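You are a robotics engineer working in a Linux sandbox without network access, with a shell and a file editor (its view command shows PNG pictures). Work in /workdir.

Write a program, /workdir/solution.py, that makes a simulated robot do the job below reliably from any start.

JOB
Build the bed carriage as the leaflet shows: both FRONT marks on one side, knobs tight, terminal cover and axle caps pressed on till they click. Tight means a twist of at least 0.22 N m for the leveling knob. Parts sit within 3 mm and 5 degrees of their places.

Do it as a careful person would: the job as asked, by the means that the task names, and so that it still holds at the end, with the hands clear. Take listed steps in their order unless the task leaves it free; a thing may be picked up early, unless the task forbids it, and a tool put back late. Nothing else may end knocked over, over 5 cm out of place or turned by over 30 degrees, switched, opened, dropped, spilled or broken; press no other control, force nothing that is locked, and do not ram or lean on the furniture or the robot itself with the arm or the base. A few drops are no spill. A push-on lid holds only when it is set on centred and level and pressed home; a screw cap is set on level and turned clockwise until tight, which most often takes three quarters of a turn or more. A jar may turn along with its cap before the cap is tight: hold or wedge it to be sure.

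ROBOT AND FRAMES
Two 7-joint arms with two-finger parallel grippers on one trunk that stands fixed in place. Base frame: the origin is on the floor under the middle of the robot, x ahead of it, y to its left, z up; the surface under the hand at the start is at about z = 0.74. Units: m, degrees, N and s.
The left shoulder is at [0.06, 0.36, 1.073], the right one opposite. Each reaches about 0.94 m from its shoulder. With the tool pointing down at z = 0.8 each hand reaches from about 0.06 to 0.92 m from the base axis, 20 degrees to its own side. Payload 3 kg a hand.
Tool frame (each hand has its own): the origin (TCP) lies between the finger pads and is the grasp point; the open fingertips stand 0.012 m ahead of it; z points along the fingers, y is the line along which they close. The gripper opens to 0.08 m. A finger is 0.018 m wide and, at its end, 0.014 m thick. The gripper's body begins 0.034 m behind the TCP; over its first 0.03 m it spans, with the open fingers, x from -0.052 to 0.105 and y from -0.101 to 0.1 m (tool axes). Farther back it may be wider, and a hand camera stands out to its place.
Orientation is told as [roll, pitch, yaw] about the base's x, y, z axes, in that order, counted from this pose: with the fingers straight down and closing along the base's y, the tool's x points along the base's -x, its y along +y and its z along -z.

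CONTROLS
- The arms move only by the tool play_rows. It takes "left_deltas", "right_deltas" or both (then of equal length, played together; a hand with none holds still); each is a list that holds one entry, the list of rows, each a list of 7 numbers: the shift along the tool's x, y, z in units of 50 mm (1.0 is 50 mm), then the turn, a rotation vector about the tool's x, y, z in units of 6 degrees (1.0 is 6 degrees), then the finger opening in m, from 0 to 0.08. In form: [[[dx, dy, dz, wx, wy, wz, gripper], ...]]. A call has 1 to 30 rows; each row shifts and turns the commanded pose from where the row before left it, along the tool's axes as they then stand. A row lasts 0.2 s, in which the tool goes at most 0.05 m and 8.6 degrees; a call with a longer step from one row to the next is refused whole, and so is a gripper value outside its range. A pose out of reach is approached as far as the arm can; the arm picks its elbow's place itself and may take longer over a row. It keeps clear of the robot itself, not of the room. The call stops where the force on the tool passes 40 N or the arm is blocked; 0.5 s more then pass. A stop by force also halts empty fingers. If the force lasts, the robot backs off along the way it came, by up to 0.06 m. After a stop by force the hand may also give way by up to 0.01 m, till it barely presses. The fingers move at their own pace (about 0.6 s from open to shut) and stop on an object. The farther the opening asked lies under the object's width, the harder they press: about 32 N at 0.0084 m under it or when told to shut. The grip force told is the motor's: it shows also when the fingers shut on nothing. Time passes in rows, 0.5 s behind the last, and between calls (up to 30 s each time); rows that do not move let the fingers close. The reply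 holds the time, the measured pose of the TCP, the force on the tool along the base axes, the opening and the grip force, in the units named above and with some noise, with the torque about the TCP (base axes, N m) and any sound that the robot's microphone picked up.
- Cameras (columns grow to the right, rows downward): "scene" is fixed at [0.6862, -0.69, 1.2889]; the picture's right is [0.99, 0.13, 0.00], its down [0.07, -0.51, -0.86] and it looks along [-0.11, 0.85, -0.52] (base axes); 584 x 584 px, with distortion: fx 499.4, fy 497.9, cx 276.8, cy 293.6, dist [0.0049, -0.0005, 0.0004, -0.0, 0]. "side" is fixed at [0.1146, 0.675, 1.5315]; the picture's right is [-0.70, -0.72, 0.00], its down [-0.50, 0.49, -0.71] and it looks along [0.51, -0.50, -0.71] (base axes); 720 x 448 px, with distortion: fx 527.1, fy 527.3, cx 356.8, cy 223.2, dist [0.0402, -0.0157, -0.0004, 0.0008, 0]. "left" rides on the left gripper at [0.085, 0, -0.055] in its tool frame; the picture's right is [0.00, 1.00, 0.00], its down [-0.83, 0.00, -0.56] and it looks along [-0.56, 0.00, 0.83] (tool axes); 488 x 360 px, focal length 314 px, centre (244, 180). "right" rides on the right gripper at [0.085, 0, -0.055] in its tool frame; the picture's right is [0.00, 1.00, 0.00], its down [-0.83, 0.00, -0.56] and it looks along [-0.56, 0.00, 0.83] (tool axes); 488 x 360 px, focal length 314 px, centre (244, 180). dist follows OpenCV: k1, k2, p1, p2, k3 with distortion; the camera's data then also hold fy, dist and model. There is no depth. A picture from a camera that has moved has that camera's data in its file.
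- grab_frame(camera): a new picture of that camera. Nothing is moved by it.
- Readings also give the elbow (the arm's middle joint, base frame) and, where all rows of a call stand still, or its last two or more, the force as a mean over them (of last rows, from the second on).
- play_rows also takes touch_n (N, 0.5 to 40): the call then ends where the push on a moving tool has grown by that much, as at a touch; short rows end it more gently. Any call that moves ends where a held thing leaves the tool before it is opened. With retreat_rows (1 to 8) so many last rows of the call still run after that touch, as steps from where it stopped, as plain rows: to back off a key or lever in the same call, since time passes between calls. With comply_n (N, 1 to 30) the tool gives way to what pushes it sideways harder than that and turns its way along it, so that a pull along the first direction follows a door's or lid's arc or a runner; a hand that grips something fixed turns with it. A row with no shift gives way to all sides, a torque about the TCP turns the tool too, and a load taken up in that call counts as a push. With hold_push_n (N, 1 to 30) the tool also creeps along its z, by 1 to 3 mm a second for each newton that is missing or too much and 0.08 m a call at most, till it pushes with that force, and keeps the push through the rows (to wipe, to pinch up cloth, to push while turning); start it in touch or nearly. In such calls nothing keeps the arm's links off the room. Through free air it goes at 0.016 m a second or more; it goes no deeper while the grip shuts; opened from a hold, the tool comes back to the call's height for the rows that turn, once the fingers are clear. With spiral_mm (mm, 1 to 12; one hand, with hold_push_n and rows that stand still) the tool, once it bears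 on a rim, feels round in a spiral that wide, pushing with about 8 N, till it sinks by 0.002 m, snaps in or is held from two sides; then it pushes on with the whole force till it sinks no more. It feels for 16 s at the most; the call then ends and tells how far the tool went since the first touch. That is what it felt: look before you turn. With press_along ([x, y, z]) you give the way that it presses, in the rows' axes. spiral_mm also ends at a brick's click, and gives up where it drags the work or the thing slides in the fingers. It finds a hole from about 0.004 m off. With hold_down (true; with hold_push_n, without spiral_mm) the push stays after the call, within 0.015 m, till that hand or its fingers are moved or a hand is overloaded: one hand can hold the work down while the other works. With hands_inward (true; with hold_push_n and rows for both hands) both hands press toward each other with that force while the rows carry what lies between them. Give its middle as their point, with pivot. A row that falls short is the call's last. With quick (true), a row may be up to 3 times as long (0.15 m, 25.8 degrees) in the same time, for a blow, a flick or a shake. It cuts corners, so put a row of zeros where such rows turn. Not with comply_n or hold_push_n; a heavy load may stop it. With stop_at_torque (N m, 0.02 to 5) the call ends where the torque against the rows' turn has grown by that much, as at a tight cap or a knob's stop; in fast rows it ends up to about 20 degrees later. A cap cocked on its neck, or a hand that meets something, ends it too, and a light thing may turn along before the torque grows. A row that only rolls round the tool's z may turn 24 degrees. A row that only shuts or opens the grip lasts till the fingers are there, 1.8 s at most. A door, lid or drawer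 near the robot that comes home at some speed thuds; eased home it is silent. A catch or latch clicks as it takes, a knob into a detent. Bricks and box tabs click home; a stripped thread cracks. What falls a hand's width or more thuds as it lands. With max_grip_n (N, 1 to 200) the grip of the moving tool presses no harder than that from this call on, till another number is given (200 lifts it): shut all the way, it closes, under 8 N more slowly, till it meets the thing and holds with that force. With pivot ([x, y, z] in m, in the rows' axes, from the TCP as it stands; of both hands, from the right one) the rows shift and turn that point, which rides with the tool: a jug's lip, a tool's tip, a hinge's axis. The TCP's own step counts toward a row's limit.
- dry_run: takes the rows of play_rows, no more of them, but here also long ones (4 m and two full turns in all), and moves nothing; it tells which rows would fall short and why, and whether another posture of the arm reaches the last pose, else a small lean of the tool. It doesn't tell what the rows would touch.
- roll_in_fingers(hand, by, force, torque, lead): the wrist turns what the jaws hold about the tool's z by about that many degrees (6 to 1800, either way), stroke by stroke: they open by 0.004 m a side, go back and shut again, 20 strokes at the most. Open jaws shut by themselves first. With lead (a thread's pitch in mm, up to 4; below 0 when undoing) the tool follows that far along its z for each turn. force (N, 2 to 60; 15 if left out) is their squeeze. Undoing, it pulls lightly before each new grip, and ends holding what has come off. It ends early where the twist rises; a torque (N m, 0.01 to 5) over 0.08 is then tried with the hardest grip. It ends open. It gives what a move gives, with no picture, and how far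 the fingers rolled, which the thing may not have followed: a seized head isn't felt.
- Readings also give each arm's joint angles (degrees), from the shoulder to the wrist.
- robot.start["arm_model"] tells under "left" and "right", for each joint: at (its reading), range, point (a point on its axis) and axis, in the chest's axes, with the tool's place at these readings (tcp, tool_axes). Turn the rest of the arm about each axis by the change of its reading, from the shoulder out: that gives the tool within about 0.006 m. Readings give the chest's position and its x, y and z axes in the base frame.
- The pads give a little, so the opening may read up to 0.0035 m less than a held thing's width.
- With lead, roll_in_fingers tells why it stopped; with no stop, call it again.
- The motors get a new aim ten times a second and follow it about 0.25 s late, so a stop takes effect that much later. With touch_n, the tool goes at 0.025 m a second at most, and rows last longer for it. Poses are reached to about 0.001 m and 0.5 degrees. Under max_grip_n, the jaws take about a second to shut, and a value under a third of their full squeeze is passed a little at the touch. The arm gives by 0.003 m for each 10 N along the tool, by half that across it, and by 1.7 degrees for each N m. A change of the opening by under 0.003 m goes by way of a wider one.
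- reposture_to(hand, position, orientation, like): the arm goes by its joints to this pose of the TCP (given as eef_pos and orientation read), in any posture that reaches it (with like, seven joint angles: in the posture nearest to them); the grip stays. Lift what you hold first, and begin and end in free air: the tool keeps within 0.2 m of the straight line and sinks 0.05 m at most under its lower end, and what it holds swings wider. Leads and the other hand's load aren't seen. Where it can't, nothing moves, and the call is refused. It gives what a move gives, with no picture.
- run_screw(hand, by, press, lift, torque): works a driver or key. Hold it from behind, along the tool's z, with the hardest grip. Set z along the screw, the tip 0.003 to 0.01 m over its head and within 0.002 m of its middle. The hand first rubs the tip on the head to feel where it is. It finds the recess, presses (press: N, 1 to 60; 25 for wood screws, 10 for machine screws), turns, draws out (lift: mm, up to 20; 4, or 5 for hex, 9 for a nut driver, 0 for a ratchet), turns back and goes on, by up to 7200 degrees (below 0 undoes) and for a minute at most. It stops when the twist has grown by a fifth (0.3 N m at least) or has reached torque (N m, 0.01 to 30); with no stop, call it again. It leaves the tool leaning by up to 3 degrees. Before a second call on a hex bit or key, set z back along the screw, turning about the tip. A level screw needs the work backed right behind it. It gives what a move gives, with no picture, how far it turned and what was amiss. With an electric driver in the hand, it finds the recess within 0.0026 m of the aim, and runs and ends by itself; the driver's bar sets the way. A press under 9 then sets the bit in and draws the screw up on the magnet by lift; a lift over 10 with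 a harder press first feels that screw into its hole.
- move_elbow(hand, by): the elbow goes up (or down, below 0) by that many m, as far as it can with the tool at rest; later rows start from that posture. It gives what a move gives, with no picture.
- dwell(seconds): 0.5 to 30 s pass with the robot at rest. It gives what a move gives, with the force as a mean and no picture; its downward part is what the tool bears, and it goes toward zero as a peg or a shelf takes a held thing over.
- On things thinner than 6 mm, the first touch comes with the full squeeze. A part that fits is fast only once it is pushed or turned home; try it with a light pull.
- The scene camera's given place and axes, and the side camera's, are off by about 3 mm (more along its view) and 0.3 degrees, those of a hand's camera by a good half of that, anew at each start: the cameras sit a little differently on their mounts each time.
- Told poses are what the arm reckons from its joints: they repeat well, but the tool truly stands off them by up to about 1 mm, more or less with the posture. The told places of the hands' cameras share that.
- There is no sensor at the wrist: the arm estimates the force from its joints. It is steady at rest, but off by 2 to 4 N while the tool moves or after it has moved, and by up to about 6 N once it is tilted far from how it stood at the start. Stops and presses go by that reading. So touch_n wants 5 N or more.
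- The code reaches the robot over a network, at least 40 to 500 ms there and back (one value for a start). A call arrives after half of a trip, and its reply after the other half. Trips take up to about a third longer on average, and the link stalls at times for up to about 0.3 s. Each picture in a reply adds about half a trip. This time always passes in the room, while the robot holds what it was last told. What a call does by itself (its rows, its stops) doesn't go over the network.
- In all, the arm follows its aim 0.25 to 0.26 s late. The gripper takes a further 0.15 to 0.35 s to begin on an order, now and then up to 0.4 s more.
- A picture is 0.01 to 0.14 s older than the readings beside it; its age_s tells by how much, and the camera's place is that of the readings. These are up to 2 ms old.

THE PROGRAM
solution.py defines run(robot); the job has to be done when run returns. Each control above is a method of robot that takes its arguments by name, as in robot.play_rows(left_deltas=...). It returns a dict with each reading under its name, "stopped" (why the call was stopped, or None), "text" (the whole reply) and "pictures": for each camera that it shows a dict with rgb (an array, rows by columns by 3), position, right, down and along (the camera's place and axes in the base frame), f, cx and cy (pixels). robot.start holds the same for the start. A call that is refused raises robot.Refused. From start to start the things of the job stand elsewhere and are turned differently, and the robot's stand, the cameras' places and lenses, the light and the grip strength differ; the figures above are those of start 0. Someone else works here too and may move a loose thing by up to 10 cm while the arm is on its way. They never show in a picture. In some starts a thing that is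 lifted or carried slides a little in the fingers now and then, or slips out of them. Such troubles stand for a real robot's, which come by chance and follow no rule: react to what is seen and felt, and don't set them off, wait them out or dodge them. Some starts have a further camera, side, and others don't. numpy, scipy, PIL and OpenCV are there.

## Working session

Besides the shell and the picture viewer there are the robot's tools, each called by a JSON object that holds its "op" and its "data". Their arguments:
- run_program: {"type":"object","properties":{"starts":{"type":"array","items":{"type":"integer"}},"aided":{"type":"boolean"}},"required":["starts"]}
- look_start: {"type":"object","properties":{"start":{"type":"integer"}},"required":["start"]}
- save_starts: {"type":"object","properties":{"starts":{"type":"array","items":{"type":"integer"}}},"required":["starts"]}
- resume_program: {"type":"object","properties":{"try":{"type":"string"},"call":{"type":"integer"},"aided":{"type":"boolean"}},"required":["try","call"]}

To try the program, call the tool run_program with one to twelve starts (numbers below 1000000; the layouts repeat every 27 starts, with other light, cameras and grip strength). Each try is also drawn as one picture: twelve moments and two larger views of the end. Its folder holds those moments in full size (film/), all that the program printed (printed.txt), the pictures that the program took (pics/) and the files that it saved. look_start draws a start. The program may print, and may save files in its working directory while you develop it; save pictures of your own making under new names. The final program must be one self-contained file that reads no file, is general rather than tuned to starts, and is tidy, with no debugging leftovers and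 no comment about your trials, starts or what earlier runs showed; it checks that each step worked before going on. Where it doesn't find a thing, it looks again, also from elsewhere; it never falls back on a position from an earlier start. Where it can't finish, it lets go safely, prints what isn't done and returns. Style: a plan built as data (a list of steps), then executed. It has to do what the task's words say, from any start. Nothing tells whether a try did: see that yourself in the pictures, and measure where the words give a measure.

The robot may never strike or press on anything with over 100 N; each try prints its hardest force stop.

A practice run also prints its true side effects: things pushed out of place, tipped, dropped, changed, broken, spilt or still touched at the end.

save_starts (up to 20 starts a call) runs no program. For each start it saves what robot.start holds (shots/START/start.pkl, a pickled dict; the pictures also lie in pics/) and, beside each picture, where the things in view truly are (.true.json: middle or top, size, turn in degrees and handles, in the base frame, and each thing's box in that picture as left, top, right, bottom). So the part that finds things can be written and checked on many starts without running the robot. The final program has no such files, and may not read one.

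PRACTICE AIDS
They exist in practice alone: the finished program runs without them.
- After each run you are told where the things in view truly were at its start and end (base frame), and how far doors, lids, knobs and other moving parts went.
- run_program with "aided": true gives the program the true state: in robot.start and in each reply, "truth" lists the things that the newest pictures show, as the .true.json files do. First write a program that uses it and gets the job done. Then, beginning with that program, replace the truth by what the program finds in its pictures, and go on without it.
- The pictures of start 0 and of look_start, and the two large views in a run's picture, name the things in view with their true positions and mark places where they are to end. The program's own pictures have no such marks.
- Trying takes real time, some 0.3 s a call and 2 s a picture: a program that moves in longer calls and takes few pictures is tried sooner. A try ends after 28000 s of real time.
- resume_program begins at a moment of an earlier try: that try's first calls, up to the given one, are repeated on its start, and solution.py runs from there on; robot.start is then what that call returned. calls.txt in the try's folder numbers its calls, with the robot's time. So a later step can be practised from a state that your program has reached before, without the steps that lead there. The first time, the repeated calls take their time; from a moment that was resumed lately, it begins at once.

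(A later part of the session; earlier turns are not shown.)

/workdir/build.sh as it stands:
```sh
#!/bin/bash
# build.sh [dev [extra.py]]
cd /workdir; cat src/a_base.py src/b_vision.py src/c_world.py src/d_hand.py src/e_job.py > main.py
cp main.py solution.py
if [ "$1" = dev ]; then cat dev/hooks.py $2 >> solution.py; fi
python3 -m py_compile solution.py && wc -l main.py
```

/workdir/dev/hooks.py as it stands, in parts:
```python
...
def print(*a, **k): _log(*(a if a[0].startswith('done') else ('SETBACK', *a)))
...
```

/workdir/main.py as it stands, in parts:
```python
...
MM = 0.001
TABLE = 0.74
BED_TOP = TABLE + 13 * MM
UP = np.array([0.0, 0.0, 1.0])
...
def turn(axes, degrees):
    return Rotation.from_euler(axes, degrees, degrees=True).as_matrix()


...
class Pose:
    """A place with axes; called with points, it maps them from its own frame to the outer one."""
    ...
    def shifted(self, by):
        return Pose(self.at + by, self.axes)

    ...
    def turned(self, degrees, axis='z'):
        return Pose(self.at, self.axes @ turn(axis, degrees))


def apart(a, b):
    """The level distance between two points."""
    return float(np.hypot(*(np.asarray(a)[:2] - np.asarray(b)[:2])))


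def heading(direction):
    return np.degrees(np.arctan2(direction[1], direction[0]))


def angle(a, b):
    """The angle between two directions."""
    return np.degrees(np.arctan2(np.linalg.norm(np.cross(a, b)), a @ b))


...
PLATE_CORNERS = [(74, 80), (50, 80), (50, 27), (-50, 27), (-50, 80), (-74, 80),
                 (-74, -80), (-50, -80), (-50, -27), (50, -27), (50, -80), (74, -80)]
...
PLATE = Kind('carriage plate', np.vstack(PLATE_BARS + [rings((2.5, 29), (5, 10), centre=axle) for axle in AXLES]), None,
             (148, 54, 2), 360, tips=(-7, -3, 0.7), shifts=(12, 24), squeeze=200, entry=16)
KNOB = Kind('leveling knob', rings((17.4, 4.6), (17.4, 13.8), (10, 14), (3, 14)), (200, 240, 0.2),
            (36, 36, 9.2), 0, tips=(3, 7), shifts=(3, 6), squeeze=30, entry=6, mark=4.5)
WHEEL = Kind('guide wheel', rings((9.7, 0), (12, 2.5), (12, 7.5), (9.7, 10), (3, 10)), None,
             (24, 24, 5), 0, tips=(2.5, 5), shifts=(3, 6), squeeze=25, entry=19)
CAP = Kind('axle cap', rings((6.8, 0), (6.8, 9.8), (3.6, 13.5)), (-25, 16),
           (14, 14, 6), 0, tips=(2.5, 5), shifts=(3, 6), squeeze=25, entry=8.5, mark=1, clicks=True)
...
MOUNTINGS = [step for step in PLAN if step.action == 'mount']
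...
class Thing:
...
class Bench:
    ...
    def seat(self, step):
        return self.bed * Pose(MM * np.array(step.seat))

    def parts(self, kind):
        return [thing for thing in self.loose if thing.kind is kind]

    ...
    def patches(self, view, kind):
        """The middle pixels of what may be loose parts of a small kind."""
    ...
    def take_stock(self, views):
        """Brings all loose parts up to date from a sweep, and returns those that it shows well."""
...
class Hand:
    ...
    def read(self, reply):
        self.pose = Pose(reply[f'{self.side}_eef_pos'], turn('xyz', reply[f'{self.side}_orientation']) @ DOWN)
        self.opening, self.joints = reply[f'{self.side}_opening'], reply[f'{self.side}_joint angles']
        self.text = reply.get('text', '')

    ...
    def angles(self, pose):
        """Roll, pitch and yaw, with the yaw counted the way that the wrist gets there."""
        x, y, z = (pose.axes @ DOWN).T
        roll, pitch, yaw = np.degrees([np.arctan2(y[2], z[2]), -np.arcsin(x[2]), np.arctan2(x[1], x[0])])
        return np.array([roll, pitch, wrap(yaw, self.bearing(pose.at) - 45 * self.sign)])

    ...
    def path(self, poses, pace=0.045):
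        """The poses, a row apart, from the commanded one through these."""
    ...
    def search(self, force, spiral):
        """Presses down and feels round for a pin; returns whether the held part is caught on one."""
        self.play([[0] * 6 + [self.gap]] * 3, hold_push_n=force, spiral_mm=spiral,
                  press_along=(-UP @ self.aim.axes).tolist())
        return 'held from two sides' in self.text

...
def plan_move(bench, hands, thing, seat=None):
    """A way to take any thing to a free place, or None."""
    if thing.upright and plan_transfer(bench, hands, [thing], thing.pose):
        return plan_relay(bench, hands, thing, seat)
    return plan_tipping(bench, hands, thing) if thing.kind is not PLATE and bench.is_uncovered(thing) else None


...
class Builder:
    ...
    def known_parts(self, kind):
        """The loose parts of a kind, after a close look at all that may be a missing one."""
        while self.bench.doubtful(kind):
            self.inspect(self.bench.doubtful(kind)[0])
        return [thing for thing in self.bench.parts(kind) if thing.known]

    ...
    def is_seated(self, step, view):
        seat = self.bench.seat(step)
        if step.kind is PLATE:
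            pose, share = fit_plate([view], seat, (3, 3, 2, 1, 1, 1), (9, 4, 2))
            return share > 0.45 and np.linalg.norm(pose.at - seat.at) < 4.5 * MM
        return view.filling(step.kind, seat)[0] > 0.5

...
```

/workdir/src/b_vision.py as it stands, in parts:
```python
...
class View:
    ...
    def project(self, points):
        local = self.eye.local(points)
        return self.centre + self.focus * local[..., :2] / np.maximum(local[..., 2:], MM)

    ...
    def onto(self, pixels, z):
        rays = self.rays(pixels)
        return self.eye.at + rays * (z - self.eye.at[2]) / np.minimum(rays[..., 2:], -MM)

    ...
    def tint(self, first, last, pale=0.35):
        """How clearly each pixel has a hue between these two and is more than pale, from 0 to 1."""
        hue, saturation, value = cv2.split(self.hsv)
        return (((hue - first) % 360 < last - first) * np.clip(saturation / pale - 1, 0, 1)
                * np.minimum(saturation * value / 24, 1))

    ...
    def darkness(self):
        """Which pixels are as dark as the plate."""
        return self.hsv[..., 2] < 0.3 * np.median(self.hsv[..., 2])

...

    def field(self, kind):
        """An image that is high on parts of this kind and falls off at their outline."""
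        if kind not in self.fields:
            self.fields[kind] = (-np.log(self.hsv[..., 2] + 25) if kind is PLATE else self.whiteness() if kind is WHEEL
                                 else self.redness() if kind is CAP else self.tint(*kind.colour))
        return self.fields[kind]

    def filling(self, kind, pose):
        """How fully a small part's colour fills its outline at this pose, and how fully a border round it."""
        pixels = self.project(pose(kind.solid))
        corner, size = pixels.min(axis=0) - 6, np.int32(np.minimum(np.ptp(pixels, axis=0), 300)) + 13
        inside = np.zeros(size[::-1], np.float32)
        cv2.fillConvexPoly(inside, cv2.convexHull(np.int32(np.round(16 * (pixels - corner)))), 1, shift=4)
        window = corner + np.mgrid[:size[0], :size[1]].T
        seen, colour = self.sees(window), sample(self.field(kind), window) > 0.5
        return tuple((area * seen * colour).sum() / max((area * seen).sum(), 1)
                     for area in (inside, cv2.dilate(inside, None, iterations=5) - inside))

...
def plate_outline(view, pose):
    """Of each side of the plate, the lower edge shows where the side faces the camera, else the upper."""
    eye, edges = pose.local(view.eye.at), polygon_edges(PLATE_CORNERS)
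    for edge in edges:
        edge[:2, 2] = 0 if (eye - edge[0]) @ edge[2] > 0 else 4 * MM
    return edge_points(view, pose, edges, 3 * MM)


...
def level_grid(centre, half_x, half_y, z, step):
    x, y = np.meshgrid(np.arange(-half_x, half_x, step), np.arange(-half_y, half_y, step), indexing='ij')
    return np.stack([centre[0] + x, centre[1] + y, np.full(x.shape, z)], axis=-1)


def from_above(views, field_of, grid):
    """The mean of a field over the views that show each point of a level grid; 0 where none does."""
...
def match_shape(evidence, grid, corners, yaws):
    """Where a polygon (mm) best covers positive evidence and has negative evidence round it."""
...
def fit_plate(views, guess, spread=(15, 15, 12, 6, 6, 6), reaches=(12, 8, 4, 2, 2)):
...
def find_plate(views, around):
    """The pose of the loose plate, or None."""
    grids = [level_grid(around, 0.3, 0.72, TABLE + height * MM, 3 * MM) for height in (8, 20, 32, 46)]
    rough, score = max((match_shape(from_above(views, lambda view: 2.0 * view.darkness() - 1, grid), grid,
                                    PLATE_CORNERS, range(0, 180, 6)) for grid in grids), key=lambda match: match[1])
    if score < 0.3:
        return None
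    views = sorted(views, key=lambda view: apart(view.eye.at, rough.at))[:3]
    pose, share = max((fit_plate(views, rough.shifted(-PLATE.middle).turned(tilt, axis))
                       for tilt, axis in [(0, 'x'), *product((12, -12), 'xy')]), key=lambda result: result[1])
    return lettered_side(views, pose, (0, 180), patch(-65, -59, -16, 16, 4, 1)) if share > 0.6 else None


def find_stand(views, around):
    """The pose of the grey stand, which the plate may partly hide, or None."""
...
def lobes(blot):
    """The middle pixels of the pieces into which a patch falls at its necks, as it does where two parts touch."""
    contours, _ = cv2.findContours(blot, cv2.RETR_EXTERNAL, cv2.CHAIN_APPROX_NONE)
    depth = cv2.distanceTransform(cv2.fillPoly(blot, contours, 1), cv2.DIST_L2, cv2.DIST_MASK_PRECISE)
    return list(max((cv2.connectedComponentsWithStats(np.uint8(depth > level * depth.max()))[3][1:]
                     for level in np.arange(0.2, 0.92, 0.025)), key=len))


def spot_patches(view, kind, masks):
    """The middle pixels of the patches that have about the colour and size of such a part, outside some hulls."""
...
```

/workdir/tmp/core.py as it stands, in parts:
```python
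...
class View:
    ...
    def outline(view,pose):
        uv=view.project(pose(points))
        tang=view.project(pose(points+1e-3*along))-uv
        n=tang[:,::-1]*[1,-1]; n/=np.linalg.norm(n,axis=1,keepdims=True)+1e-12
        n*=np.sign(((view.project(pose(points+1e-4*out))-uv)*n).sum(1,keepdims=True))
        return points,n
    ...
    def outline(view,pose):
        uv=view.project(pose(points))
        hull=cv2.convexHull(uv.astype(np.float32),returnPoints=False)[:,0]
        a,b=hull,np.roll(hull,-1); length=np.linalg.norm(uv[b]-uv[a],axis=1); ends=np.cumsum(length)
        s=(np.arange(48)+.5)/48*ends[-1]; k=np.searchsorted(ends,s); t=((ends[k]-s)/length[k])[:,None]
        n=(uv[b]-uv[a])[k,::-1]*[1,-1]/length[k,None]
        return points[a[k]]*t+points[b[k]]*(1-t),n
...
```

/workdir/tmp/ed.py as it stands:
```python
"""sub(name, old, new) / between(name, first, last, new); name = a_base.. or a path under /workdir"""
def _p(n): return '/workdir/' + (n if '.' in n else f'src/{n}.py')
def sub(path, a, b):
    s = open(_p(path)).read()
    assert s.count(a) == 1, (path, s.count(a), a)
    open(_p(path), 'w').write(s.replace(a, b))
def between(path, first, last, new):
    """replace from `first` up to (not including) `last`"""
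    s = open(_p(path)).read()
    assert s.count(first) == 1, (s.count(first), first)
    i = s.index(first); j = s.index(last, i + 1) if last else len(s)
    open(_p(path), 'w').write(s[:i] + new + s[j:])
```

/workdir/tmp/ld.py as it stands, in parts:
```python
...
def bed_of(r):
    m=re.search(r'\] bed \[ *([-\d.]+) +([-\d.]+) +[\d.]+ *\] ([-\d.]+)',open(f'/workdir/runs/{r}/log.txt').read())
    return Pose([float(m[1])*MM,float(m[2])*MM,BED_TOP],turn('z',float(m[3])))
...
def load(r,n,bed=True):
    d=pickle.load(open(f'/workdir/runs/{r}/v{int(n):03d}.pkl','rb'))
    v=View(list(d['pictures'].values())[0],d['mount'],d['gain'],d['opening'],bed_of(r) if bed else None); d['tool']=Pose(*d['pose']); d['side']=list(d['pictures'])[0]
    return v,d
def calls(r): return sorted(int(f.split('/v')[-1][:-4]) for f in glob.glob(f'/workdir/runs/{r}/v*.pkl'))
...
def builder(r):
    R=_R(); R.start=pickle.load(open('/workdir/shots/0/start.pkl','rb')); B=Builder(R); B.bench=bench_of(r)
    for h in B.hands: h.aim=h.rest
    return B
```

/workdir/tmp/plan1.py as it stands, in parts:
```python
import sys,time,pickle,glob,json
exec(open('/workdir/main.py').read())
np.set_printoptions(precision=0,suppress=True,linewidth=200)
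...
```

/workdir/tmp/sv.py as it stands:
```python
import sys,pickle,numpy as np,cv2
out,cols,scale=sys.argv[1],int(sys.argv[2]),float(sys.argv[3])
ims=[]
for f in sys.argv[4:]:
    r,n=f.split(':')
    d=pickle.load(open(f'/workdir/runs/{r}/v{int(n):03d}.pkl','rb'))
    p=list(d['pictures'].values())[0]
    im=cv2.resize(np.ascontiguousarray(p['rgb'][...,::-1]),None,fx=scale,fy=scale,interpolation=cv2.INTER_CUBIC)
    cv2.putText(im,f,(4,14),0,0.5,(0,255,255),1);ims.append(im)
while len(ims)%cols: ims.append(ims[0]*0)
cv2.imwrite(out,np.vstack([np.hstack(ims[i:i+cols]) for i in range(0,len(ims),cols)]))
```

```bash
cd /workdir/tmp; cat > e1.py <<'EOF'
from ed import *
between('b_vision', 'def lobes(', 'def spot_patches(', '''def lobes(blot):
    """The middle pixels of the pieces into which a patch falls at its necks, as it does where two parts touch."""
    contours, _ = cv2.findContours(blot, cv2.RETR_EXTERNAL, cv2.CHAIN_APPROX_NONE)
    depth = cv2.distanceTransform(cv2.fillPoly(blot, contours, 1), cv2.DIST_L2, cv2.DIST_MASK_PRECISE)
    depth /= depth.max()

    def pieces(level):
        _, labels, _, middles = cv2.connectedComponentsWithStats(np.uint8(depth > level))
        return list(middles[np.unique(labels[depth > level + 0.06])])

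    return max(map(pieces, np.arange(0.2, 0.93, 0.02)), key=len)


''')
EOF
python3 e1.py; cd ..; ./build.sh; cd tmp; cat > r1.py <<'EOF'
from ld import *
import time
r='019_start61'
B=builder(r); b=B.bench
for s in MOUNTINGS[:8]: b.mounted[s.seat]=Thing(s.kind,b.seat(s))
for n in (242,248,250,252,263,265,267,285,287,289):
    v,d=load(r,n)
    print(n,[ (v.onto(p,TABLE+.012)[:2]*1e3) for p in b.patches(v,KNOB)])
for ns in ((263,265,267),(285,287,289),(307,309,311)):
    b.loose=[]
    b.take_stock([load(r,n)[0] for n in (248,250,252,256,258,260)])
    print([(t.middle*1e3,t.known) for t in b.parts(KNOB)])
    vs=[load(r,n)[0] for n in ns]; d=load(r,ns[0])[1]
    B.travel=lambda *a:None; B.use=lambda h:h
    import itertools
    it=itertools.cycle(vs); B.look=lambda:next(it)
    P=B.known_parts(KNOB)
    print([(t.pose([0,0,.007])*1e3,round(t.tilt)) for t in P])
    for t in P:
        t0=time.time(); p=plan_move(b,B.hands,t,b.seat(MOUNTINGS[8]))
        print('  plan',p and (p.hand.side,p.width,p.hand.angles(p.start),p.hand.angles(p.end),p.start.at*1e3,p.cost),time.time()-t0)
EOF
python3 r1.py
```

```text
1521 main.py
242 [array([ 482.9, -289.1])]
248 [array([ 484. , -291.9]), array([ 493.2, -268.4])]
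250 [array([ 483.7, -290.7]), array([ 492.2, -269. ])]
252 [array([ 483.8, -290.2]), array([ 491.2, -269.7])]
263 [array([ 490.8, -287.5])]
265 [array([ 485., -292.]), array([ 493.8, -269.4])]
267 [array([ 492.4, -267. ]), array([ 483.7, -289.9])]
285 [array([ 490.6, -287.6])]
287 [array([ 485.1, -291.6]), array([ 493.8, -269.2])]
289 [array([ 492.8, -267. ]), array([ 484.1, -290. ])]
[(array([ 483.6, -292.8,  749.2]), False), (array([ 493.5, -267.3,  749.2]), False)]
[(array([ 494.7, -266. ,  753.1]), 157), (array([ 484.1, -293. ,  750.3]), 0)]
  plan ('right', 0.036000000000000004, array([  0. , -25. ,  75.3]), array([ 0., 45.,  0.]), array([ 495.4, -263.2,  757.2]), np.float64(16.417109973122816)) 0.3040580749511719
  plan ('right', 0.036000000000000004, array([ 0., 10., 75.]), array([ 0., 10., 15.]), array([ 484.1, -293. ,  759.7]), np.float64(3.182995786290756)) 1.0331764221191406
[(array([ 483.6, -292.8,  749.2]), False), (array([ 493.5, -267.3,  749.2]), False)]
[(array([ 494.7, -265.9,  753.2]), 157), (array([ 484.3, -293.6,  747.9]), 19)]
  plan ('right', 0.036000000000000004, array([  0., -20.,  76.]), array([ 0., 45.,  0.]), array([ 494.9, -265.3,  755.9]), np.float64(15.262710050406232)) 0.07309365272521973
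  plan ('right', 0.036000000000000004, array([ 0., 15., 77.]), array([ 0., -0.,  0.]), array([ 483.1, -299. ,  755.8]), np.float64(6.465339367021741)) 0.5885162353515625
[(array([ 483.6, -292.8,  749.2]), False), (array([ 493.5, -267.3,  749.2]), False)]
[(array([ 494.7, -266.1,  753. ]), 157), (array([ 484.2, -292.9,  750.9]), 0)]
  plan ('right', 0.036000000000000004, array([  0. , -20. ,  74.1]), array([ 0., 45.,  0.]), array([ 495.7, -262.8,  756.8]), np.float64(15.861055757125124)) 0.08387255668640137
  plan ('right', 0.036000000000000004, array([ 0., 10., 60.]), array([ 0., 10., 15.]), array([ 482.7, -295.5,  760.3]), np.float64(3.1230844023176063)) 0.8733718395233154
```

```bash
cd /workdir/tmp; grep -E "stock|\] bed \[|SETBACK|plate" ../runs/019_start64/log.txt | cut -c1-170 | head -30; python3 -c "
from ld import *
print(calls('019_start64')[:70])"; cat ../dev/drops.py
```

```text
[16 c14] stock plate  | cover (582,180!) | spacer (692,202!) (736,198!) (648,191!) (827,233!) | knob (571,-62!) (579,-135!) (594,-194!) (701,-187!) | wheel (743,-113!) (7
[16 c14] bed [710.3  60.2 753. ] -0.14 stand (array([ 12., 254., -13.]), 0.0) leaflet (array([184.8,  10.6, -13. ]), 5.81) mounts [array([ 0.5, -0.4,  1.8]), array([ 0.7,
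[172 c102] stock plate  | knob (571,-62) (579,-135) (594,-194) (701,-187) | wheel (743,-113) (760,-269) (707,-298) | cap (671,-123) (853,-217) (557,26)
[190 c115] stock plate  | knob (570,-63) (579,-135) (594,-194) (701,-187) | wheel (743,-112) (759,-268) (706,-298) | cap (671,-123) (853,-216) (557,26)
[206 c128] stock plate  | knob (570,-63) (579,-135) (594,-194) (701,-187) | wheel (743,-112) (759,-268) (706,-298) | cap (671,-123) (853,-216) (557,26)
[206 c128] SETBACK mount the carriage plate at (0, 0): no carriage plate was found that can be taken
[223 c142] stock plate  | knob (570,-63) (579,-135) (594,-194) (701,-187) | wheel (743,-112) (759,-268) (706,-298) | cap (671,-123) (853,-216) (557,26)
[238 c155] stock plate  | knob (570,-63) (579,-135) (594,-194) (701,-187) | wheel (743,-112) (759,-268) (706,-298) | cap (671,-123) (853,-216) (557,26)
[255 c168] stock plate  | knob (571,-62) (579,-135) (594,-194) (701,-187) | wheel (743,-112) (758,-268) (706,-298) | cap (671,-123) (853,-216) (557,26)
[270 c181] stock plate  | knob (571,-62) (579,-135) (594,-194) (701,-187) | wheel (743,-112) (758,-268) (706,-298) (799,-49!) | cap (671,-123) (853,-216) (557,26)
[270 c181] SETBACK mount the carriage plate at (0, 0): no carriage plate was found that can be taken
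[286 c195] stock plate  | knob (571,-62) (579,-135) (594,-194) (701,-187) | wheel (743,-112) (758,-268) (706,-298) | cap (671,-123) (853,-216) (557,26)
[302 c208] stock plate  | knob (570,-62) (579,-135) (594,-194) (701,-187) | wheel (743,-112) (758,-268) (706,-298) | cap (671,-123) (853,-216) (557,26)
[316 c221] stock plate (659,492) | knob (571,-63) (579,-135) (594,-194) (701,-187) | wheel (743,-112) (759,-268) (706,-298) | cap (671,-123) (853,-217) (557,26)
[328 c227]   picked carriage plate left  lean -0>-0 yaw -14>-180 cost 3.9 held [ 0.8  0.  10.3] [659.2 490.3 740. ] err [-0.8  0.3  0.5] tilt 0 yaw 76.0 foot 0.74 o 0.053
[335 c230]   plate in hand [-2.6  0.2  3.1] 0.88
[346 c235] done: mount the carriage plate at (0, 0)
[3, 5, 7, 10, 12, 14, 17, 23, 27, 29, 35, 39, 41, 47, 51, 53, 59, 63, 65, 71, 76, 80, 89, 91, 93, 98, 100, 102, 104, 106, 108, 111, 113, 115, 117, 119, 121, 124, 126, 128, 131, 133, 135, 138, 140, 142, 144, 146, 148, 151, 153, 155, 157, 159, 161, 164, 166, 168, 170, 172, 174, 177, 179, 181, 184, 186, 188, 191, 193, 195]

# ---- dev: on near beds no tightening, but parts are let fall on the way
_tr0, _ti0, _pk0 = Builder.travel, Builder.tighten, Builder.pick
_rng = np.random.default_rng()
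def _easy(s): return s.bench is not None and s.bench.bed.at[0] < EASY
EASY = 0.69
def _pick(s, t):
    r = _pk0(s, t); _S['drop'] = r and _easy(s) and _rng.random() < (0.35 if t.thing.kind is not PLATE else 0.2) and _S.get('drops', 0) < 7; return r
def _travel(s, hand, goal, gap=None):
    if hand.load and _S.get('drop'):
        _S['drop'] = False; _S['drops'] = _S.get('drops', 0) + 1
        h = CRUISE + 0.02 * (hand.load.kind is PLATE)
        P = hand.path([hand.aim.at_height(h), goal.at_height(max(h, goal.at[2]))]); k = _rng.integers(2, max(3, len(P) - 1)); kind = hand.load.kind
        a = hand.rows(P[:k]); hand.load = None
        hand.move(a + hand.rows(P[k:k + 2], hand.opening + 0.012))
        raise Setback(f'LET FALL {kind.name} at {P[k - 1].at * 1e3}')
    return _tr0(s, hand, goal, gap)
Builder.pick, Builder.travel = _pick, _travel
Builder.tighten = lambda s, step: None if _easy(s) else _ti0(s, step)
```

```bash
cd /workdir/tmp; python3 sv.py a.png 3 0.8 019_start64:3 019_start64:5 019_start64:7 019_start64:104 019_start64:106 019_start64:108; cat > r2.py <<'EOF'
from ld import *
r='019_start64'
bed=bed_of(r)
for ns in ((3,5,7,10,12,14),(104,106,108,111,113,115),(117,119,121,124,126,128)):
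    vs=[load(r,n)[0] for n in ns]
    grids = [level_grid(bed.at, 0.3, 0.72, TABLE + height * MM, 3 * MM) for height in (8, 20, 32, 46)]
    res=[match_shape(from_above(vs, lambda view: 2.0 * view.darkness() - 1, grid), grid, PLATE_CORNERS, range(0, 180, 6)) for grid in grids]
    print([(p.at*1e3,heading(p.axes[:,0]),round(float(s),2)) for p,s in res])
    rough,score=max(res,key=lambda m:m[1])
    vs = sorted(vs, key=lambda view: apart(view.eye.at, rough.at))[:3]
    for tilt,axis in [(0, 'x'), *product((12, -12), 'xy')]:
        p,s=fit_plate(vs, rough.shifted(-PLATE.middle).turned(tilt, axis)); print('   ',p.at*1e3,angle(p.axes[:,2],UP),round(s,2))
EOF
python3 r2.py
```

```text
[(array([659.3, 489.2, 748. ]), np.float64(168.0), 0.75), (array([653.3, 486.2, 760. ]), np.float64(168.0), 0.66), (array([650.3, 483.2, 772. ]), np.float64(168.0), 0.56), (array([647.3, 483.2, 786. ]), np.float64(168.0), 0.44)]
    [658.6 492.3 740. ] 0.0 0.56
    [658.6 492.3 740. ] 0.0 0.55
    [658.6 492.3 740. ] 0.0 0.56
    [658.6 492.3 740. ] 0.0 0.56
    [658.6 492.3 740. ] 0.0 0.55
[(array([659.3, 489.2, 748. ]), np.float64(168.0), 0.75), (array([659.3, 486.2, 760. ]), np.float64(168.0), 0.66), (array([659.3, 483.2, 772. ]), np.float64(168.0), 0.56), (array([659.3, 480.2, 786. ]), np.float64(168.0), 0.44)]
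    [658.9 491.6 740. ] 0.0 0.58
    [658.8 491.6 740. ] 0.0 0.58
    [658.8 491.6 740. ] 0.0 0.57
    [658.9 491.6 740. ] 0.0 0.57
    [658.8 491.6 740. ] 0.0 0.57
[(array([656.3, 489.2, 748. ]), np.float64(168.0), 0.75), (array([650.3, 486.2, 760. ]), np.float64(168.0), 0.66), (array([644.3, 483.2, 772. ]), np.float64(168.0), 0.55), (array([635.3, 480.2, 786. ]), np.float64(168.0), 0.43)]
    [658.7 492.4 740. ] 0.0 0.56
    [658.7 492.5 740. ] 0.0 0.56
    [661.9 491.7 740. ] 0.0 0.53
    [658.7 492.4 740. ] 0.0 0.57
    [658.7 492.4 740. ] 0.0 0.57
```

View /workdir/tmp/a.png

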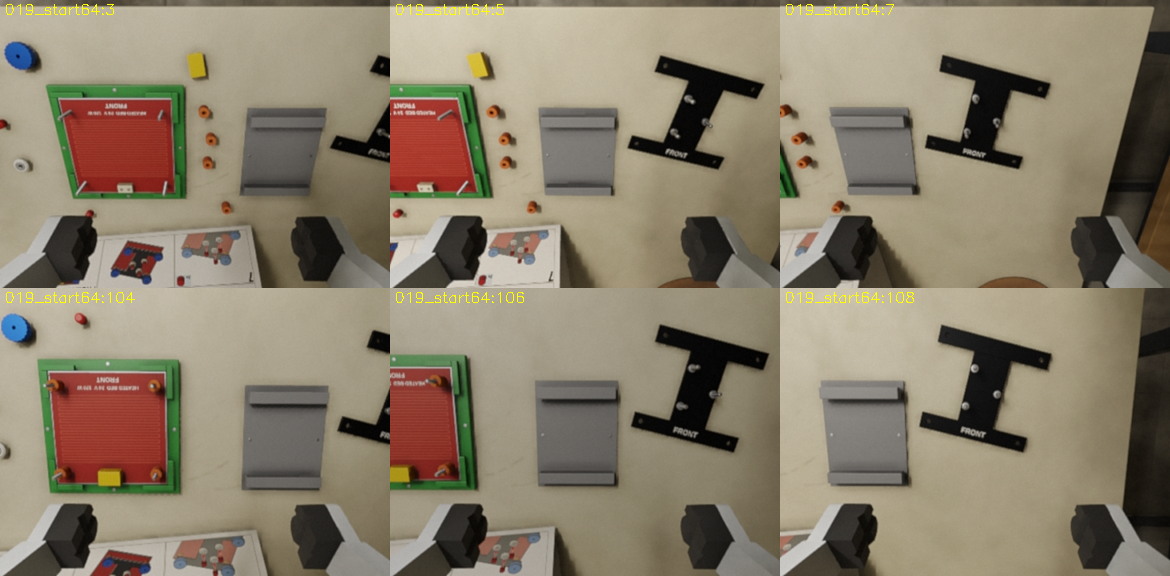

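```bash
cd /workdir/tmp; cat > r3.py <<'EOF'
from ld import *
import os
# collect plate views
data=[]
for d in sorted(glob.glob('/workdir/runs/01[489]_start*')):
    r=os.path.basename(d)
    if not os.path.exists(d+'/log.txt'): continue
    L=open(d+'/log.txt').read().split('\n'); C=calls(r)
    def last(c): return max(x for x in C if x<=c)
    def cn(l): return int(re.search(r' c(\d+)\]',l)[1])
    try: bed_of(r)
    except Exception: continue
    data.append((r,'sweep',C[:6]))
    for l in L:
        if 'picked carriage plate' in l: data.append((r,'hover',[last(cn(l))]))
        if 'plate in hand' in l: data.append((r,'hand',[last(cn(l))]))
        if 'done: mount the carriage plate' in l or 'plate is not seen' in l: data.append((r,'seat',[last(cn(l))]))
pickle.dump(data,open('plates.pkl','wb'))
from collections import Counter; print(Counter(k for _,k,_ in data))
v,d=load(*[(r,n[0]) for r,k,n in data if k=='hover'][0]); print([t for t in d['truth'] if t['name']==PLATE.name])
EOF
python3 r3.py
```

```text
Counter({'hover': 38, 'sweep': 32, 'seat': 30, 'hand': 29})
[{'name': 'carriage plate', 'centre': [0.75, 0.445, 0.758], 'size': [0.16, 0.148, 0.029], 'yaw': 101.0, 'tilt': 2, 'foot_top_z': [0.74, 0.776]}]
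```

```bash
cd /workdir/tmp; cat > r4.py <<'EOF'
from ld import *
data=pickle.load(open('plates.pkl','rb'))
F={'log25':lambda v:-np.log(v.hsv[...,2]+25),
   'log80':lambda v:-1.8*np.log(v.hsv[...,2]+80),
   'lin':lambda v:-v.hsv[...,2]/np.median(v.hsv[...,2])*2,
   'linclip':lambda v:-np.minimum(v.hsv[...,2]/np.median(v.hsv[...,2]),1)*2}
res={}
for r,k,ns in data:
    if k=='hand': continue
    vd=[load(r,n) for n in ns]; vs=[v for v,_ in vd]
    T=[t for _,d in vd for t in d['truth'] if t['name']==PLATE.name]
    if not T: continue
    t=T[0]; c=np.array(t['centre'])
    if k=='sweep': vs=sorted(vs,key=lambda v:apart(v.eye.at,c))[:3]
    g=Pose(c-[0,0,.0145],turn('z',t['yaw']+90))
    if k!='seat':
        g,_=max((fit_plate(vs,g.turned(a,x)) for a,x in [(0,'x'),*product((10,-10),'xy')]),key=lambda x:x[1])
    for name,f in F.items():
        for v in vs: v.fields[PLATE]=np.float32(f(v))
        p,s=fit_plate(vs,g) if k=='sweep' else fit_plate(vs,g,(4,4,2,1,1,2)) if k=='hover' else fit_plate(vs,g,(3,3,2,1,1,1),(9,4,2))
        res.setdefault((k,name),[]).append([*(p([0,0,.0145])-c)*1e3,s])
for key,x in res.items():
    x=np.array(x); print(key,len(x),'mean',x[:,:3].mean(0),'sd',x[:,:3].std(0),'max',abs(x[:,:3]).max(0),'share',np.sort(x[:,3])[[0,1,2,len(x)//2]]*100)
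EOF
time python3 r4.py
```

```text
('sweep', 'log25') 32 mean [ 0.8  0.3 -0.6] sd [0.9 1.2 0.9] max [1.9 2.9 2.8] share [55.6 65.  65.6 93.3]
('sweep', 'log80') 32 mean [ 0.6  0.2 -0.4] sd [0.8 1.1 0.8] max [1.7 2.7 2.3] share [66.  72.6 76.1 94.6]
('sweep', 'lin') 32 mean [ 0.3  0.2 -0. ] sd [0.8 1.  0.7] max [1.7 2.5 1.7] share [76.7 80.2 86.1 94.3]
('sweep', 'linclip') 32 mean [ 0.4  0.2 -0. ] sd [0.8 1.  0.7] max [1.7 2.5 1.7] share [76.8 80.3 86.  94.1]
('hover', 'log25') 38 mean [0.1 0.2 0.2] sd [0.7 0.8 0.8] max [1.6 2.  3.7] share [59.9 65.7 74.  92. ]
('hover', 'log80') 38 mean [0.1 0.2 0.3] sd [0.7 0.7 0.8] max [1.5 1.9 3.6] share [59.3 62.9 75.6 91.2]
('hover', 'lin') 38 mean [0.  0.2 0.5] sd [0.6 0.7 0.6] max [1.5 1.5 2.7] share [58.6 64.8 79.8 91.2]
('hover', 'linclip') 38 mean [0.  0.2 0.4] sd [0.7 0.7 0.7] max [1.5 1.7 2.8] share [59.9 63.3 79.8 90.3]
('seat', 'log25') 30 mean [0.1 0.1 0.9] sd [0.6 0.7 1.4] max [1.3 1.4 8. ] share [ 0.  62.1 63.9 85. ]
('seat', 'log80') 30 mean [0.1 0.1 1. ] sd [0.7 0.7 1.4] max [1.4 1.4 8. ] share [ 0.  56.8 68.7 80.8]
('seat', 'lin') 30 mean [0.  0.1 1.2] sd [0.6 0.7 1.4] max [1.4 1.4 8.3] share [ 0.  62.1 72.2 80.7]
('seat', 'linclip') 30 mean [0.1 0.1 1.1] sd [0.6 0.7 1.4] max [1.3 1.5 8.1] share [ 0.  61.3 69.5 80.8]
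real	0m22.674s
user	0m22.381s
sys	0m0.185s
```

```bash
cd /workdir/tmp; cat > e1.py <<'EOF'
from ed import *
between('b_vision', '    def field(self, kind):', '    def filling(', '''    def shade(self):
        return -2 * self.hsv[..., 2] / np.median(self.hsv[..., 2])

    def field(self, kind):
        """An image that is high on parts of this kind and falls off at their outline."""
        if kind not in self.fields:
            special = {PLATE: self.shade, WHEEL: self.whiteness, CAP: self.redness}
            self.fields[kind] = special[kind]() if kind in special else self.tint(*kind.colour)
        return self.fields[kind]

''')
sub('b_vision', "if share > 0.6 else None\n\n\ndef find_stand", "if share > 0.5 else None\n\n\ndef find_stand")
EOF
python3 e1.py; cd ..; ./build.sh; cd tmp; cat > r5.py <<'EOF'
from ld import *
data=pickle.load(open('plates.pkl','rb'))
for r,k,ns in data:
    if k!='seat': continue
    v,d=load(r,ns[0]); L=[l for l in open(f'/workdir/runs/{r}/log.txt') if f' c{ns[0]}]   bed local' in l]
    m=re.search(r'local \[ *([-\d.]+) +([-\d.]+) +[\d.]+ *\] ([-\d.]+)',L[0]); bed=Pose([float(m[1])*MM,float(m[2])*MM,BED_TOP],turn('z',float(m[3])))
    t=[t for t in d['truth'] if t['name']==PLATE.name]
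    seat=bed*Pose([0,0,.018]); p,s=fit_plate([v],seat,(3,3,2,1,1,1),(9,4,2))
    print(r,ns,(p.at-seat.at)*1e3,round(s,2),'seat-true',t and (seat([0,0,.0145])-t[0]['centre'])*1e3,t and t[0]['tilt'])
EOF
python3 r5.py; grep -n -B12 -A3 "seated False" ../runs/019_start59/log.txt | cut -c1-200
```

```text
1524 main.py
014_start11 [101] [-0.1 -0.5  1. ] 0.89 seat-true [-0.1 -0.5  0.5] 0
014_start12 [91] [ 0.9 -0.3 -0. ] 0.75 seat-true [-1.   0.6  0.5] 0
014_start14 [90] [-0.3  0.6  0.4] 0.86 seat-true [ 0.8 -0.2  0.5] 0
014_start16 [90] [-2.3  0.8  0.8] 0.83 seat-true [2.1 0.1 0.5] 0
014_start21 [114] [ 0.1 -0.7  0.5] 0.81 seat-true [0.8 1.9 0.5] 0
014_start22 [169] [0.  0.7 0.6] 0.74 seat-true [-1.   0.4  0.5] 0
014_start26 [137] [-0.1  0.2  0.6] 0.77 seat-true [ 0.6 -1.3  0.5] 0
014_start3 [108] [-1.7  0.6  0.5] 0.77 seat-true [ 2.6 -1.1  0.5] 0
018_start36 [199] [-1.  -0.2  0.4] 0.83 seat-true [ 0.7 -0.2  0.5] 0
018_start39 [95] [ 0.9 -0.5 -0.1] 0.81 seat-true [-1.3  0.3  0.5] 0
018_start42 [114] [-0.6 -0.1 -0.5] 0.82 seat-true [0.7 1.1 0.5] 0
018_start43 [105] [-0.2 -0.7  0.6] 0.84 seat-true [0.9 0.4 0.5] 0
018_start44 [201] [ 0.9 -1.   1. ] 0.72 seat-true [0.1 1.1 0.5] 0
018_start46 [261] [-0.2  0.4  0.7] 0.79 seat-true [-0.1 -0.7  0.5] 0
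48-[134 c79] done: mount the silicone spacer at (-62, 68)
49-[134 c79] done: bring in the leveling knobs
50-[134 c79] done: bring in the guide wheels
51-[134 c79] done: bring in the axle caps
52-[140 c83]      l 11 {'touch_n': 8} [659.5 318.3 772.6] [-0.9, 2.6, -64.9] F [-0.4, -0.3, 1.1] o 0.0659 
53-[142 c84]   picked carriage plate left  lean -1>-0 yaw -65>-180 cost 6.9 held [24.  -0.  10.8] [649.3 340.6 761. ] err [ 0.8 -1.9  3.5] tilt 0 yaw 26.0 foot 0.758 o 0.0533 False
54-[147 c87]   bed local [659.4  57.9 753. ] 0.08 0.46 load err [-0.9 -0.9  3. ] tilt 3 yaw -90.0 foot 0.791
55-[147 c87]   plate in hand [ 0.5 -0.7 -2.9] 0.82
56-[150 c88]      l 13 {'touch_n': 5} [635.3  58.1 789.2] [-0.5, -0.2, -179.9] F [-0.5, 0.8, 0.1] o 0.0533 ['row 12: TOUCH']
57-[157 c89]      l 3 {'hold_push_n': 10} [633.6  59.1 785.1] [-0.2, 0.4, 179.9] F [0.4, -0.2, 1.8] o 0.0533 ['went: [-0.0018, 0.001, -0.0007]', 'row 3: SANK; SYNC']
58-[157 c89]   on at [-1.7  1.2  1.5] click False
59-[159 c92]   bed local [659.4  58.4 753. ] 0.06 0.55 
60:[159 c92]   seated False 0.71 err [ 0.4 -1.6  0.5] tilt 0 yaw -90.0 foot 0.771
61-[159 c92] SETBACK mount the carriage plate at (0, 0): the carriage plate is not seen in its place
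62-[177 c103]    OFF AIM 2 right [-0.1  0.4 -0.1] 0.3 [ 563.5   28.5 1044.1] [ 0. 10.  0.] 0.607
63-[180 c108] stock plate (659,62) | knob (518,-196) (522,-134) (581,-85) (678,-243) | wheel (512,216) (512,-39) (683,-337) | cap (624,-154) (674,-142) (713,-197)Traceback (most recent call last):
  File "/workdir/tmp/r5.py", line 6, in <module>
    m=re.search(r'local \[ *([-\d.]+) +([-\d.]+) +[\d.]+ *\] ([-\d.]+)',L[0]); bed=Pose([float(m[1])*MM,float(m[2])*MM,BED_TOP],turn('z',float(m[3])))
                                                                        ~^^^
IndexError: list index out of range
```

```bash
cd /workdir/tmp; sed -i "s/^    m=re.search/    if not L: continue\n    m=re.search/" r5.py; python3 r5.py | tail -n +15
```

```text
018_start49 [88] [-0.6  0.5  0.7] 0.93 seat-true [ 0.6 -0.2  0.5] 0
018_start50 [262] [ 0.2 -0.7 -0.1] 0.83 seat-true [ 0.2 -0.4  0.5] 0
019_start54 [146] [ 0.4  0.  -0.8] 0.83 seat-true [-0.6  0.6  0.5] 0
019_start55 [123] [ 1.1 -0.4  0.6] 0.72 seat-true [0.1 1.9 0.5] 0
019_start56 [91] [1.1 0.9 1. ] 0.88 seat-true [-0.3 -0.8  0.5] 0
019_start58 [102] [ 0.6 -0.4  0.4] 0.8 seat-true [-0.6  1.1  0.5] 0
019_start59 [92] [0.2 1.7 7.6] 0.76 seat-true [ 0.4 -1.6  0.5] 0
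019_start59 [121] [-0.7  0.8  1.3] 0.62 seat-true [-0.6  0.2  0.5] 0
019_start60 [119] [-0.4  0.8  0. ] 0.87 seat-true [-0.8 -1.   0.5] 0
019_start61 [115] [-1.1  0.5  0.5] 0.86 seat-true [ 1.1 -1.1  0.5] 0
019_start62 [89] [ 0.9 -0.3  0.4] 0.72 seat-true [-0.4 -0.2  0.5] 0
019_start64 [235] [1.1 1.  1.1] 0.76 seat-true [-1.5 -1.2  0.5] 0
019_start67 [90] [-0.2  0.8  0.5] 0.77 seat-true [ 0.8 -0.5  0.5] 0
019_start72 [120] [ 0.  -0.4  0.7] 0.73 seat-true [-0.9  0.5  0.5] 0
019_start74 [117] [-0.8  0.1 -0.6] 0.88 seat-true [ 1.  -0.1  0.5] 0
```

```bash
cd /workdir/tmp; cat > r6.py <<'EOF'
from ld import *
r='019_start59'
ims=[]
for n in (92,121):
    v,d=load(r,n); t=[t for t in d['truth'] if t['name']==PLATE.name][0]; print(t, v.eye.at)
    seat=Pose([.6594,.0584,.771]); p,s=fit_plate([v],seat,(3,3,2,1,1,1),(9,4,2))
    im=cv2.resize(np.uint8(np.clip(v.rgb,0,255))[...,::-1],None,fx=2,fy=2)
    for pose,c in ((seat,(0,255,0)),(p,(255,255,0))):
        for q in v.project(pose(plate_outline(v,pose)[0])): cv2.circle(im,tuple(np.int32(q*2+.5)),1,c,-1)
    ims.append(im)
cv2.imwrite('a.png',np.hstack(ims))
EOF
python3 r6.py
```

```text
{'name': 'carriage plate', 'centre': [0.659, 0.06, 0.785], 'size': [0.16, 0.148, 0.029], 'yaw': -90.0, 'tilt': 0, 'foot_top_z': [0.771, 0.8]} [0.7 0.1 0.9]
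{'name': 'carriage plate', 'centre': [0.66, 0.061, 0.785], 'size': [0.16, 0.148, 0.029], 'yaw': -90.0, 'tilt': 0, 'foot_top_z': [0.771, 0.8]} [0.6 0.1 0.9]
```

View /workdir/tmp/a.png

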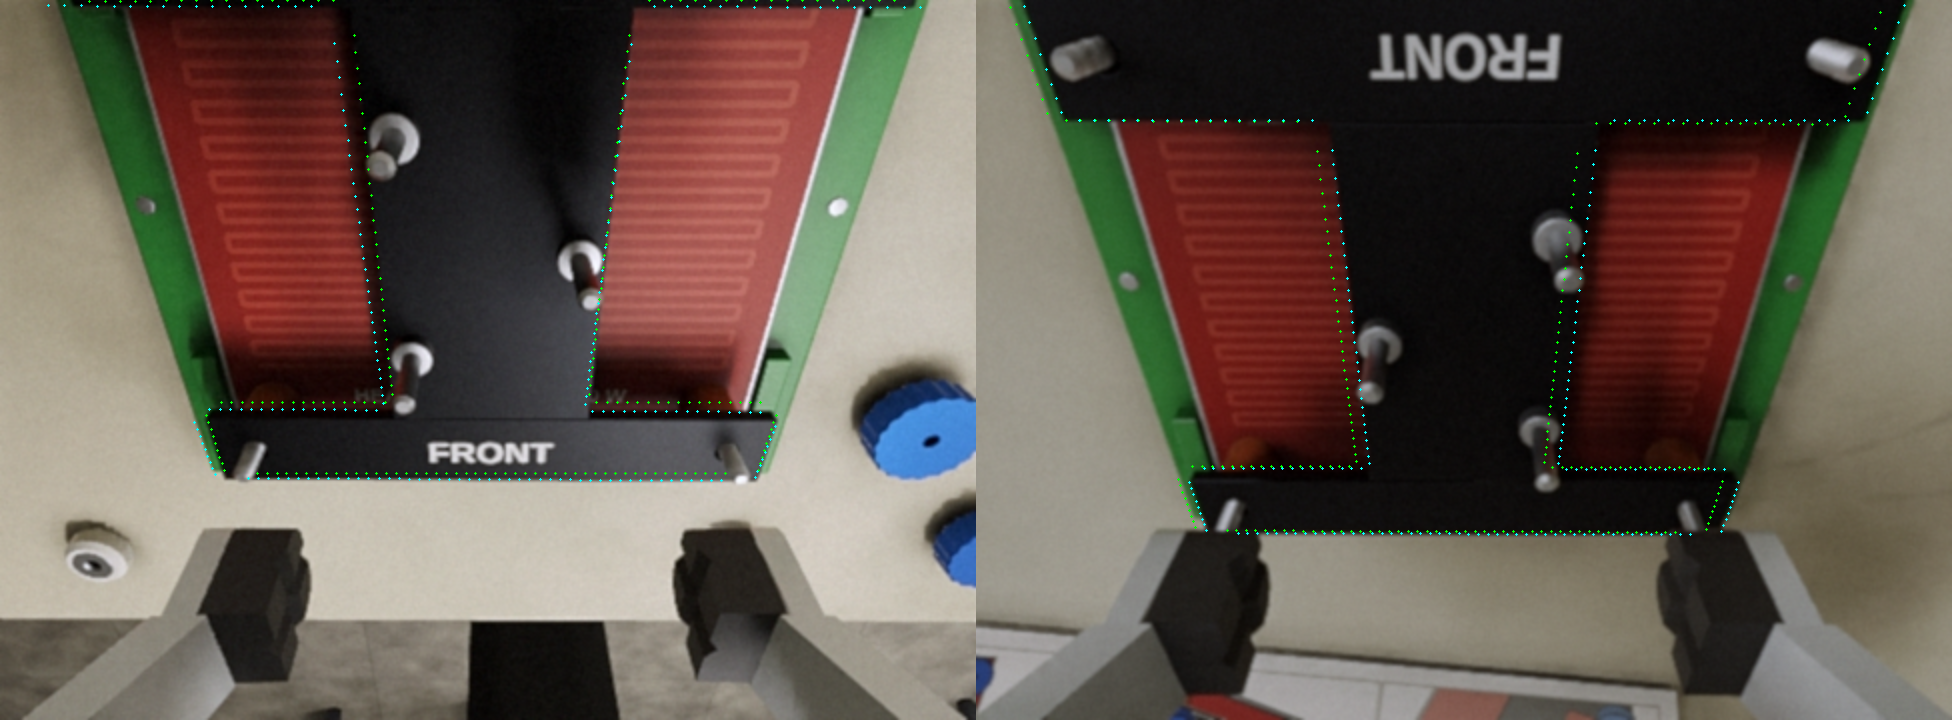

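```bash
cd /workdir/tmp; cat > r7.py <<'EOF'
from ld import *
data=pickle.load(open('plates.pkl','rb'))
out=[]
for r,k,ns in data:
    if k!='seat': continue
    v,d=load(r,ns[0]); t=[t for t in d['truth'] if t['name']==PLATE.name]
    if not t: continue
    seat=Pose(np.array(t[0]['centre'])-[0,0,.0145]+np.random.randn(3)*[.001,.001,0])
    row=[]
    for dz in (0,-.016):
        p,s=fit_plate([v],seat.shifted([0,0,dz]).shifted([0,0,.0]),(3,3,0.5,0.3,0.3,1),(9,4,2)); row+=[round(s,2),round((p.at[2]-seat.at[2]-dz)*1e3,1),round(apart(p.at,seat.at)*1e3,1)]
    out.append(row)
np.set_printoptions(precision=2); print(np.array(out).T)
EOF
python3 r7.py
```

```text
[[ 0.89  0.76  0.86  0.83  0.81  0.74  0.77  0.77  0.83  0.81  0.82  0.84  0.72  0.74  0.    0.93  0.84  0.83  0.72  0.88  0.81  0.75  0.62  0.87  0.86  0.72  0.76  0.78  0.73  0.88]
 [ 1.4   0.5   0.8   1.3   1.    1.1   1.1   1.    0.9   0.4  -0.    1.1   1.5   1.3   0.5   1.2   0.3  -0.2   1.1   1.5   0.9   8.3   1.8   0.5   1.    0.9   1.7   1.    1.2  -0.1 ]
 [ 0.3   1.6   1.6   1.    2.4   1.    1.6   1.8   1.7   1.6   1.9   1.1   0.9   0.3   0.    1.1   2.5   1.1   1.9   2.7   3.3   1.5   1.8   1.5   1.5   1.3   0.8   1.5   2.1   1.9 ]
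 [ 0.68  0.22  0.21  0.25  0.22  0.27  0.3   0.19  0.25  0.32  0.2   0.42  0.27  0.3   0.    0.48  0.2   0.33  0.24  0.48  0.24  0.29  0.22  0.23  0.39  0.46  0.27  0.27  0.25  0.25]
 [17.7   0.1   2.6  14.2   2.8  15.3  -0.    1.7   5.5  15.5  11.   10.4   2.1  -0.4  16.5  10.    2.6  10.4   1.6   9.7  -5.5  16.1   2.9  -0.   -4.   13.    0.   13.2  -0.    2.9 ]
 [23.4   5.8   2.4   9.4   3.    6.4   6.5   3.7   8.7  13.6   2.8   1.2   5.1   6.5   0.    2.2   1.1   2.4   1.9   3.2   4.   13.7   3.1   4.    3.5   2.7   5.8   8.1   3.1   2.7 ]]
```

```bash
cd /workdir/tmp; cat > e1.py <<'EOF'
from ed import *
sub('e_job', "return share > 0.45 and np.linalg.norm(pose.at - seat.at) < 4.5 * MM", "return share > 0.5 and np.linalg.norm(pose.at - seat.at) < 10 * MM")
EOF
python3 e1.py; cd ..; ./build.sh; awk 'length>120{print FILENAME": "FNR": "$0}' src/*.py; python3 -m pyflakes main.py 2>&1 | head; python3 - <<'EOF'
import re,collections
s=open('/workdir/main.py').read()
c=collections.Counter(re.findall(r'[A-Za-z_]\w+',re.sub(r'""".*?"""|#.*','',s,flags=re.S if False else 0)))
names=set(re.findall(r'def (\w+)',s))|set(re.findall(r'^([A-Z_]+) =',s,flags=re.M))|set(re.findall(r'self\.(\w+)',s))
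print([n for n in names if c[n]<2])
EOF
```

```text
1524 main.py
src/b_vision.py: 335:         if 0.22 < size < 6 and view.sees(np.array([(left, top), (left, top + down), (left + across, top + down)])).all():
src/b_vision.py: 366:     unlike = (sample(view.field(kind), mark) < 0.5) | (sample(value, mark) < 0.65 * np.percentile(sample(value, body), 70))
src/c_world.py: 143:         pose, quality = max((fit_small([view], thing.kind, thing.pose.turned(yaw), 7) for yaw in yaws), key=itemgetter(1))
src/d_hand.py: 323:             tools = [place.shifted((height + lift) * MM * UP).turned(yaw) * hold(lean, offset) for yaw in range(0, 360, 30)]
src/d_hand.py: 375:         chosen.append(min(options, key=lambda option: option[3] + 12 * sum(option[0] is not other[0] for other in chosen)
src/e_job.py: 150:         if not (transfer.width if transfer.tidy else kind.thickness) - 4 * MM < hand.opening < transfer.width + 1.5 * MM:
src/e_job.py: 215:             goal = Pose(seat.at, seat.axes if kind is PLATE else end.axes @ hand.load.pose.axes) * hand.load.pose.inverse()
python3.13: No module named pyflakes
['__str__', '__call__', '__mul__']
```

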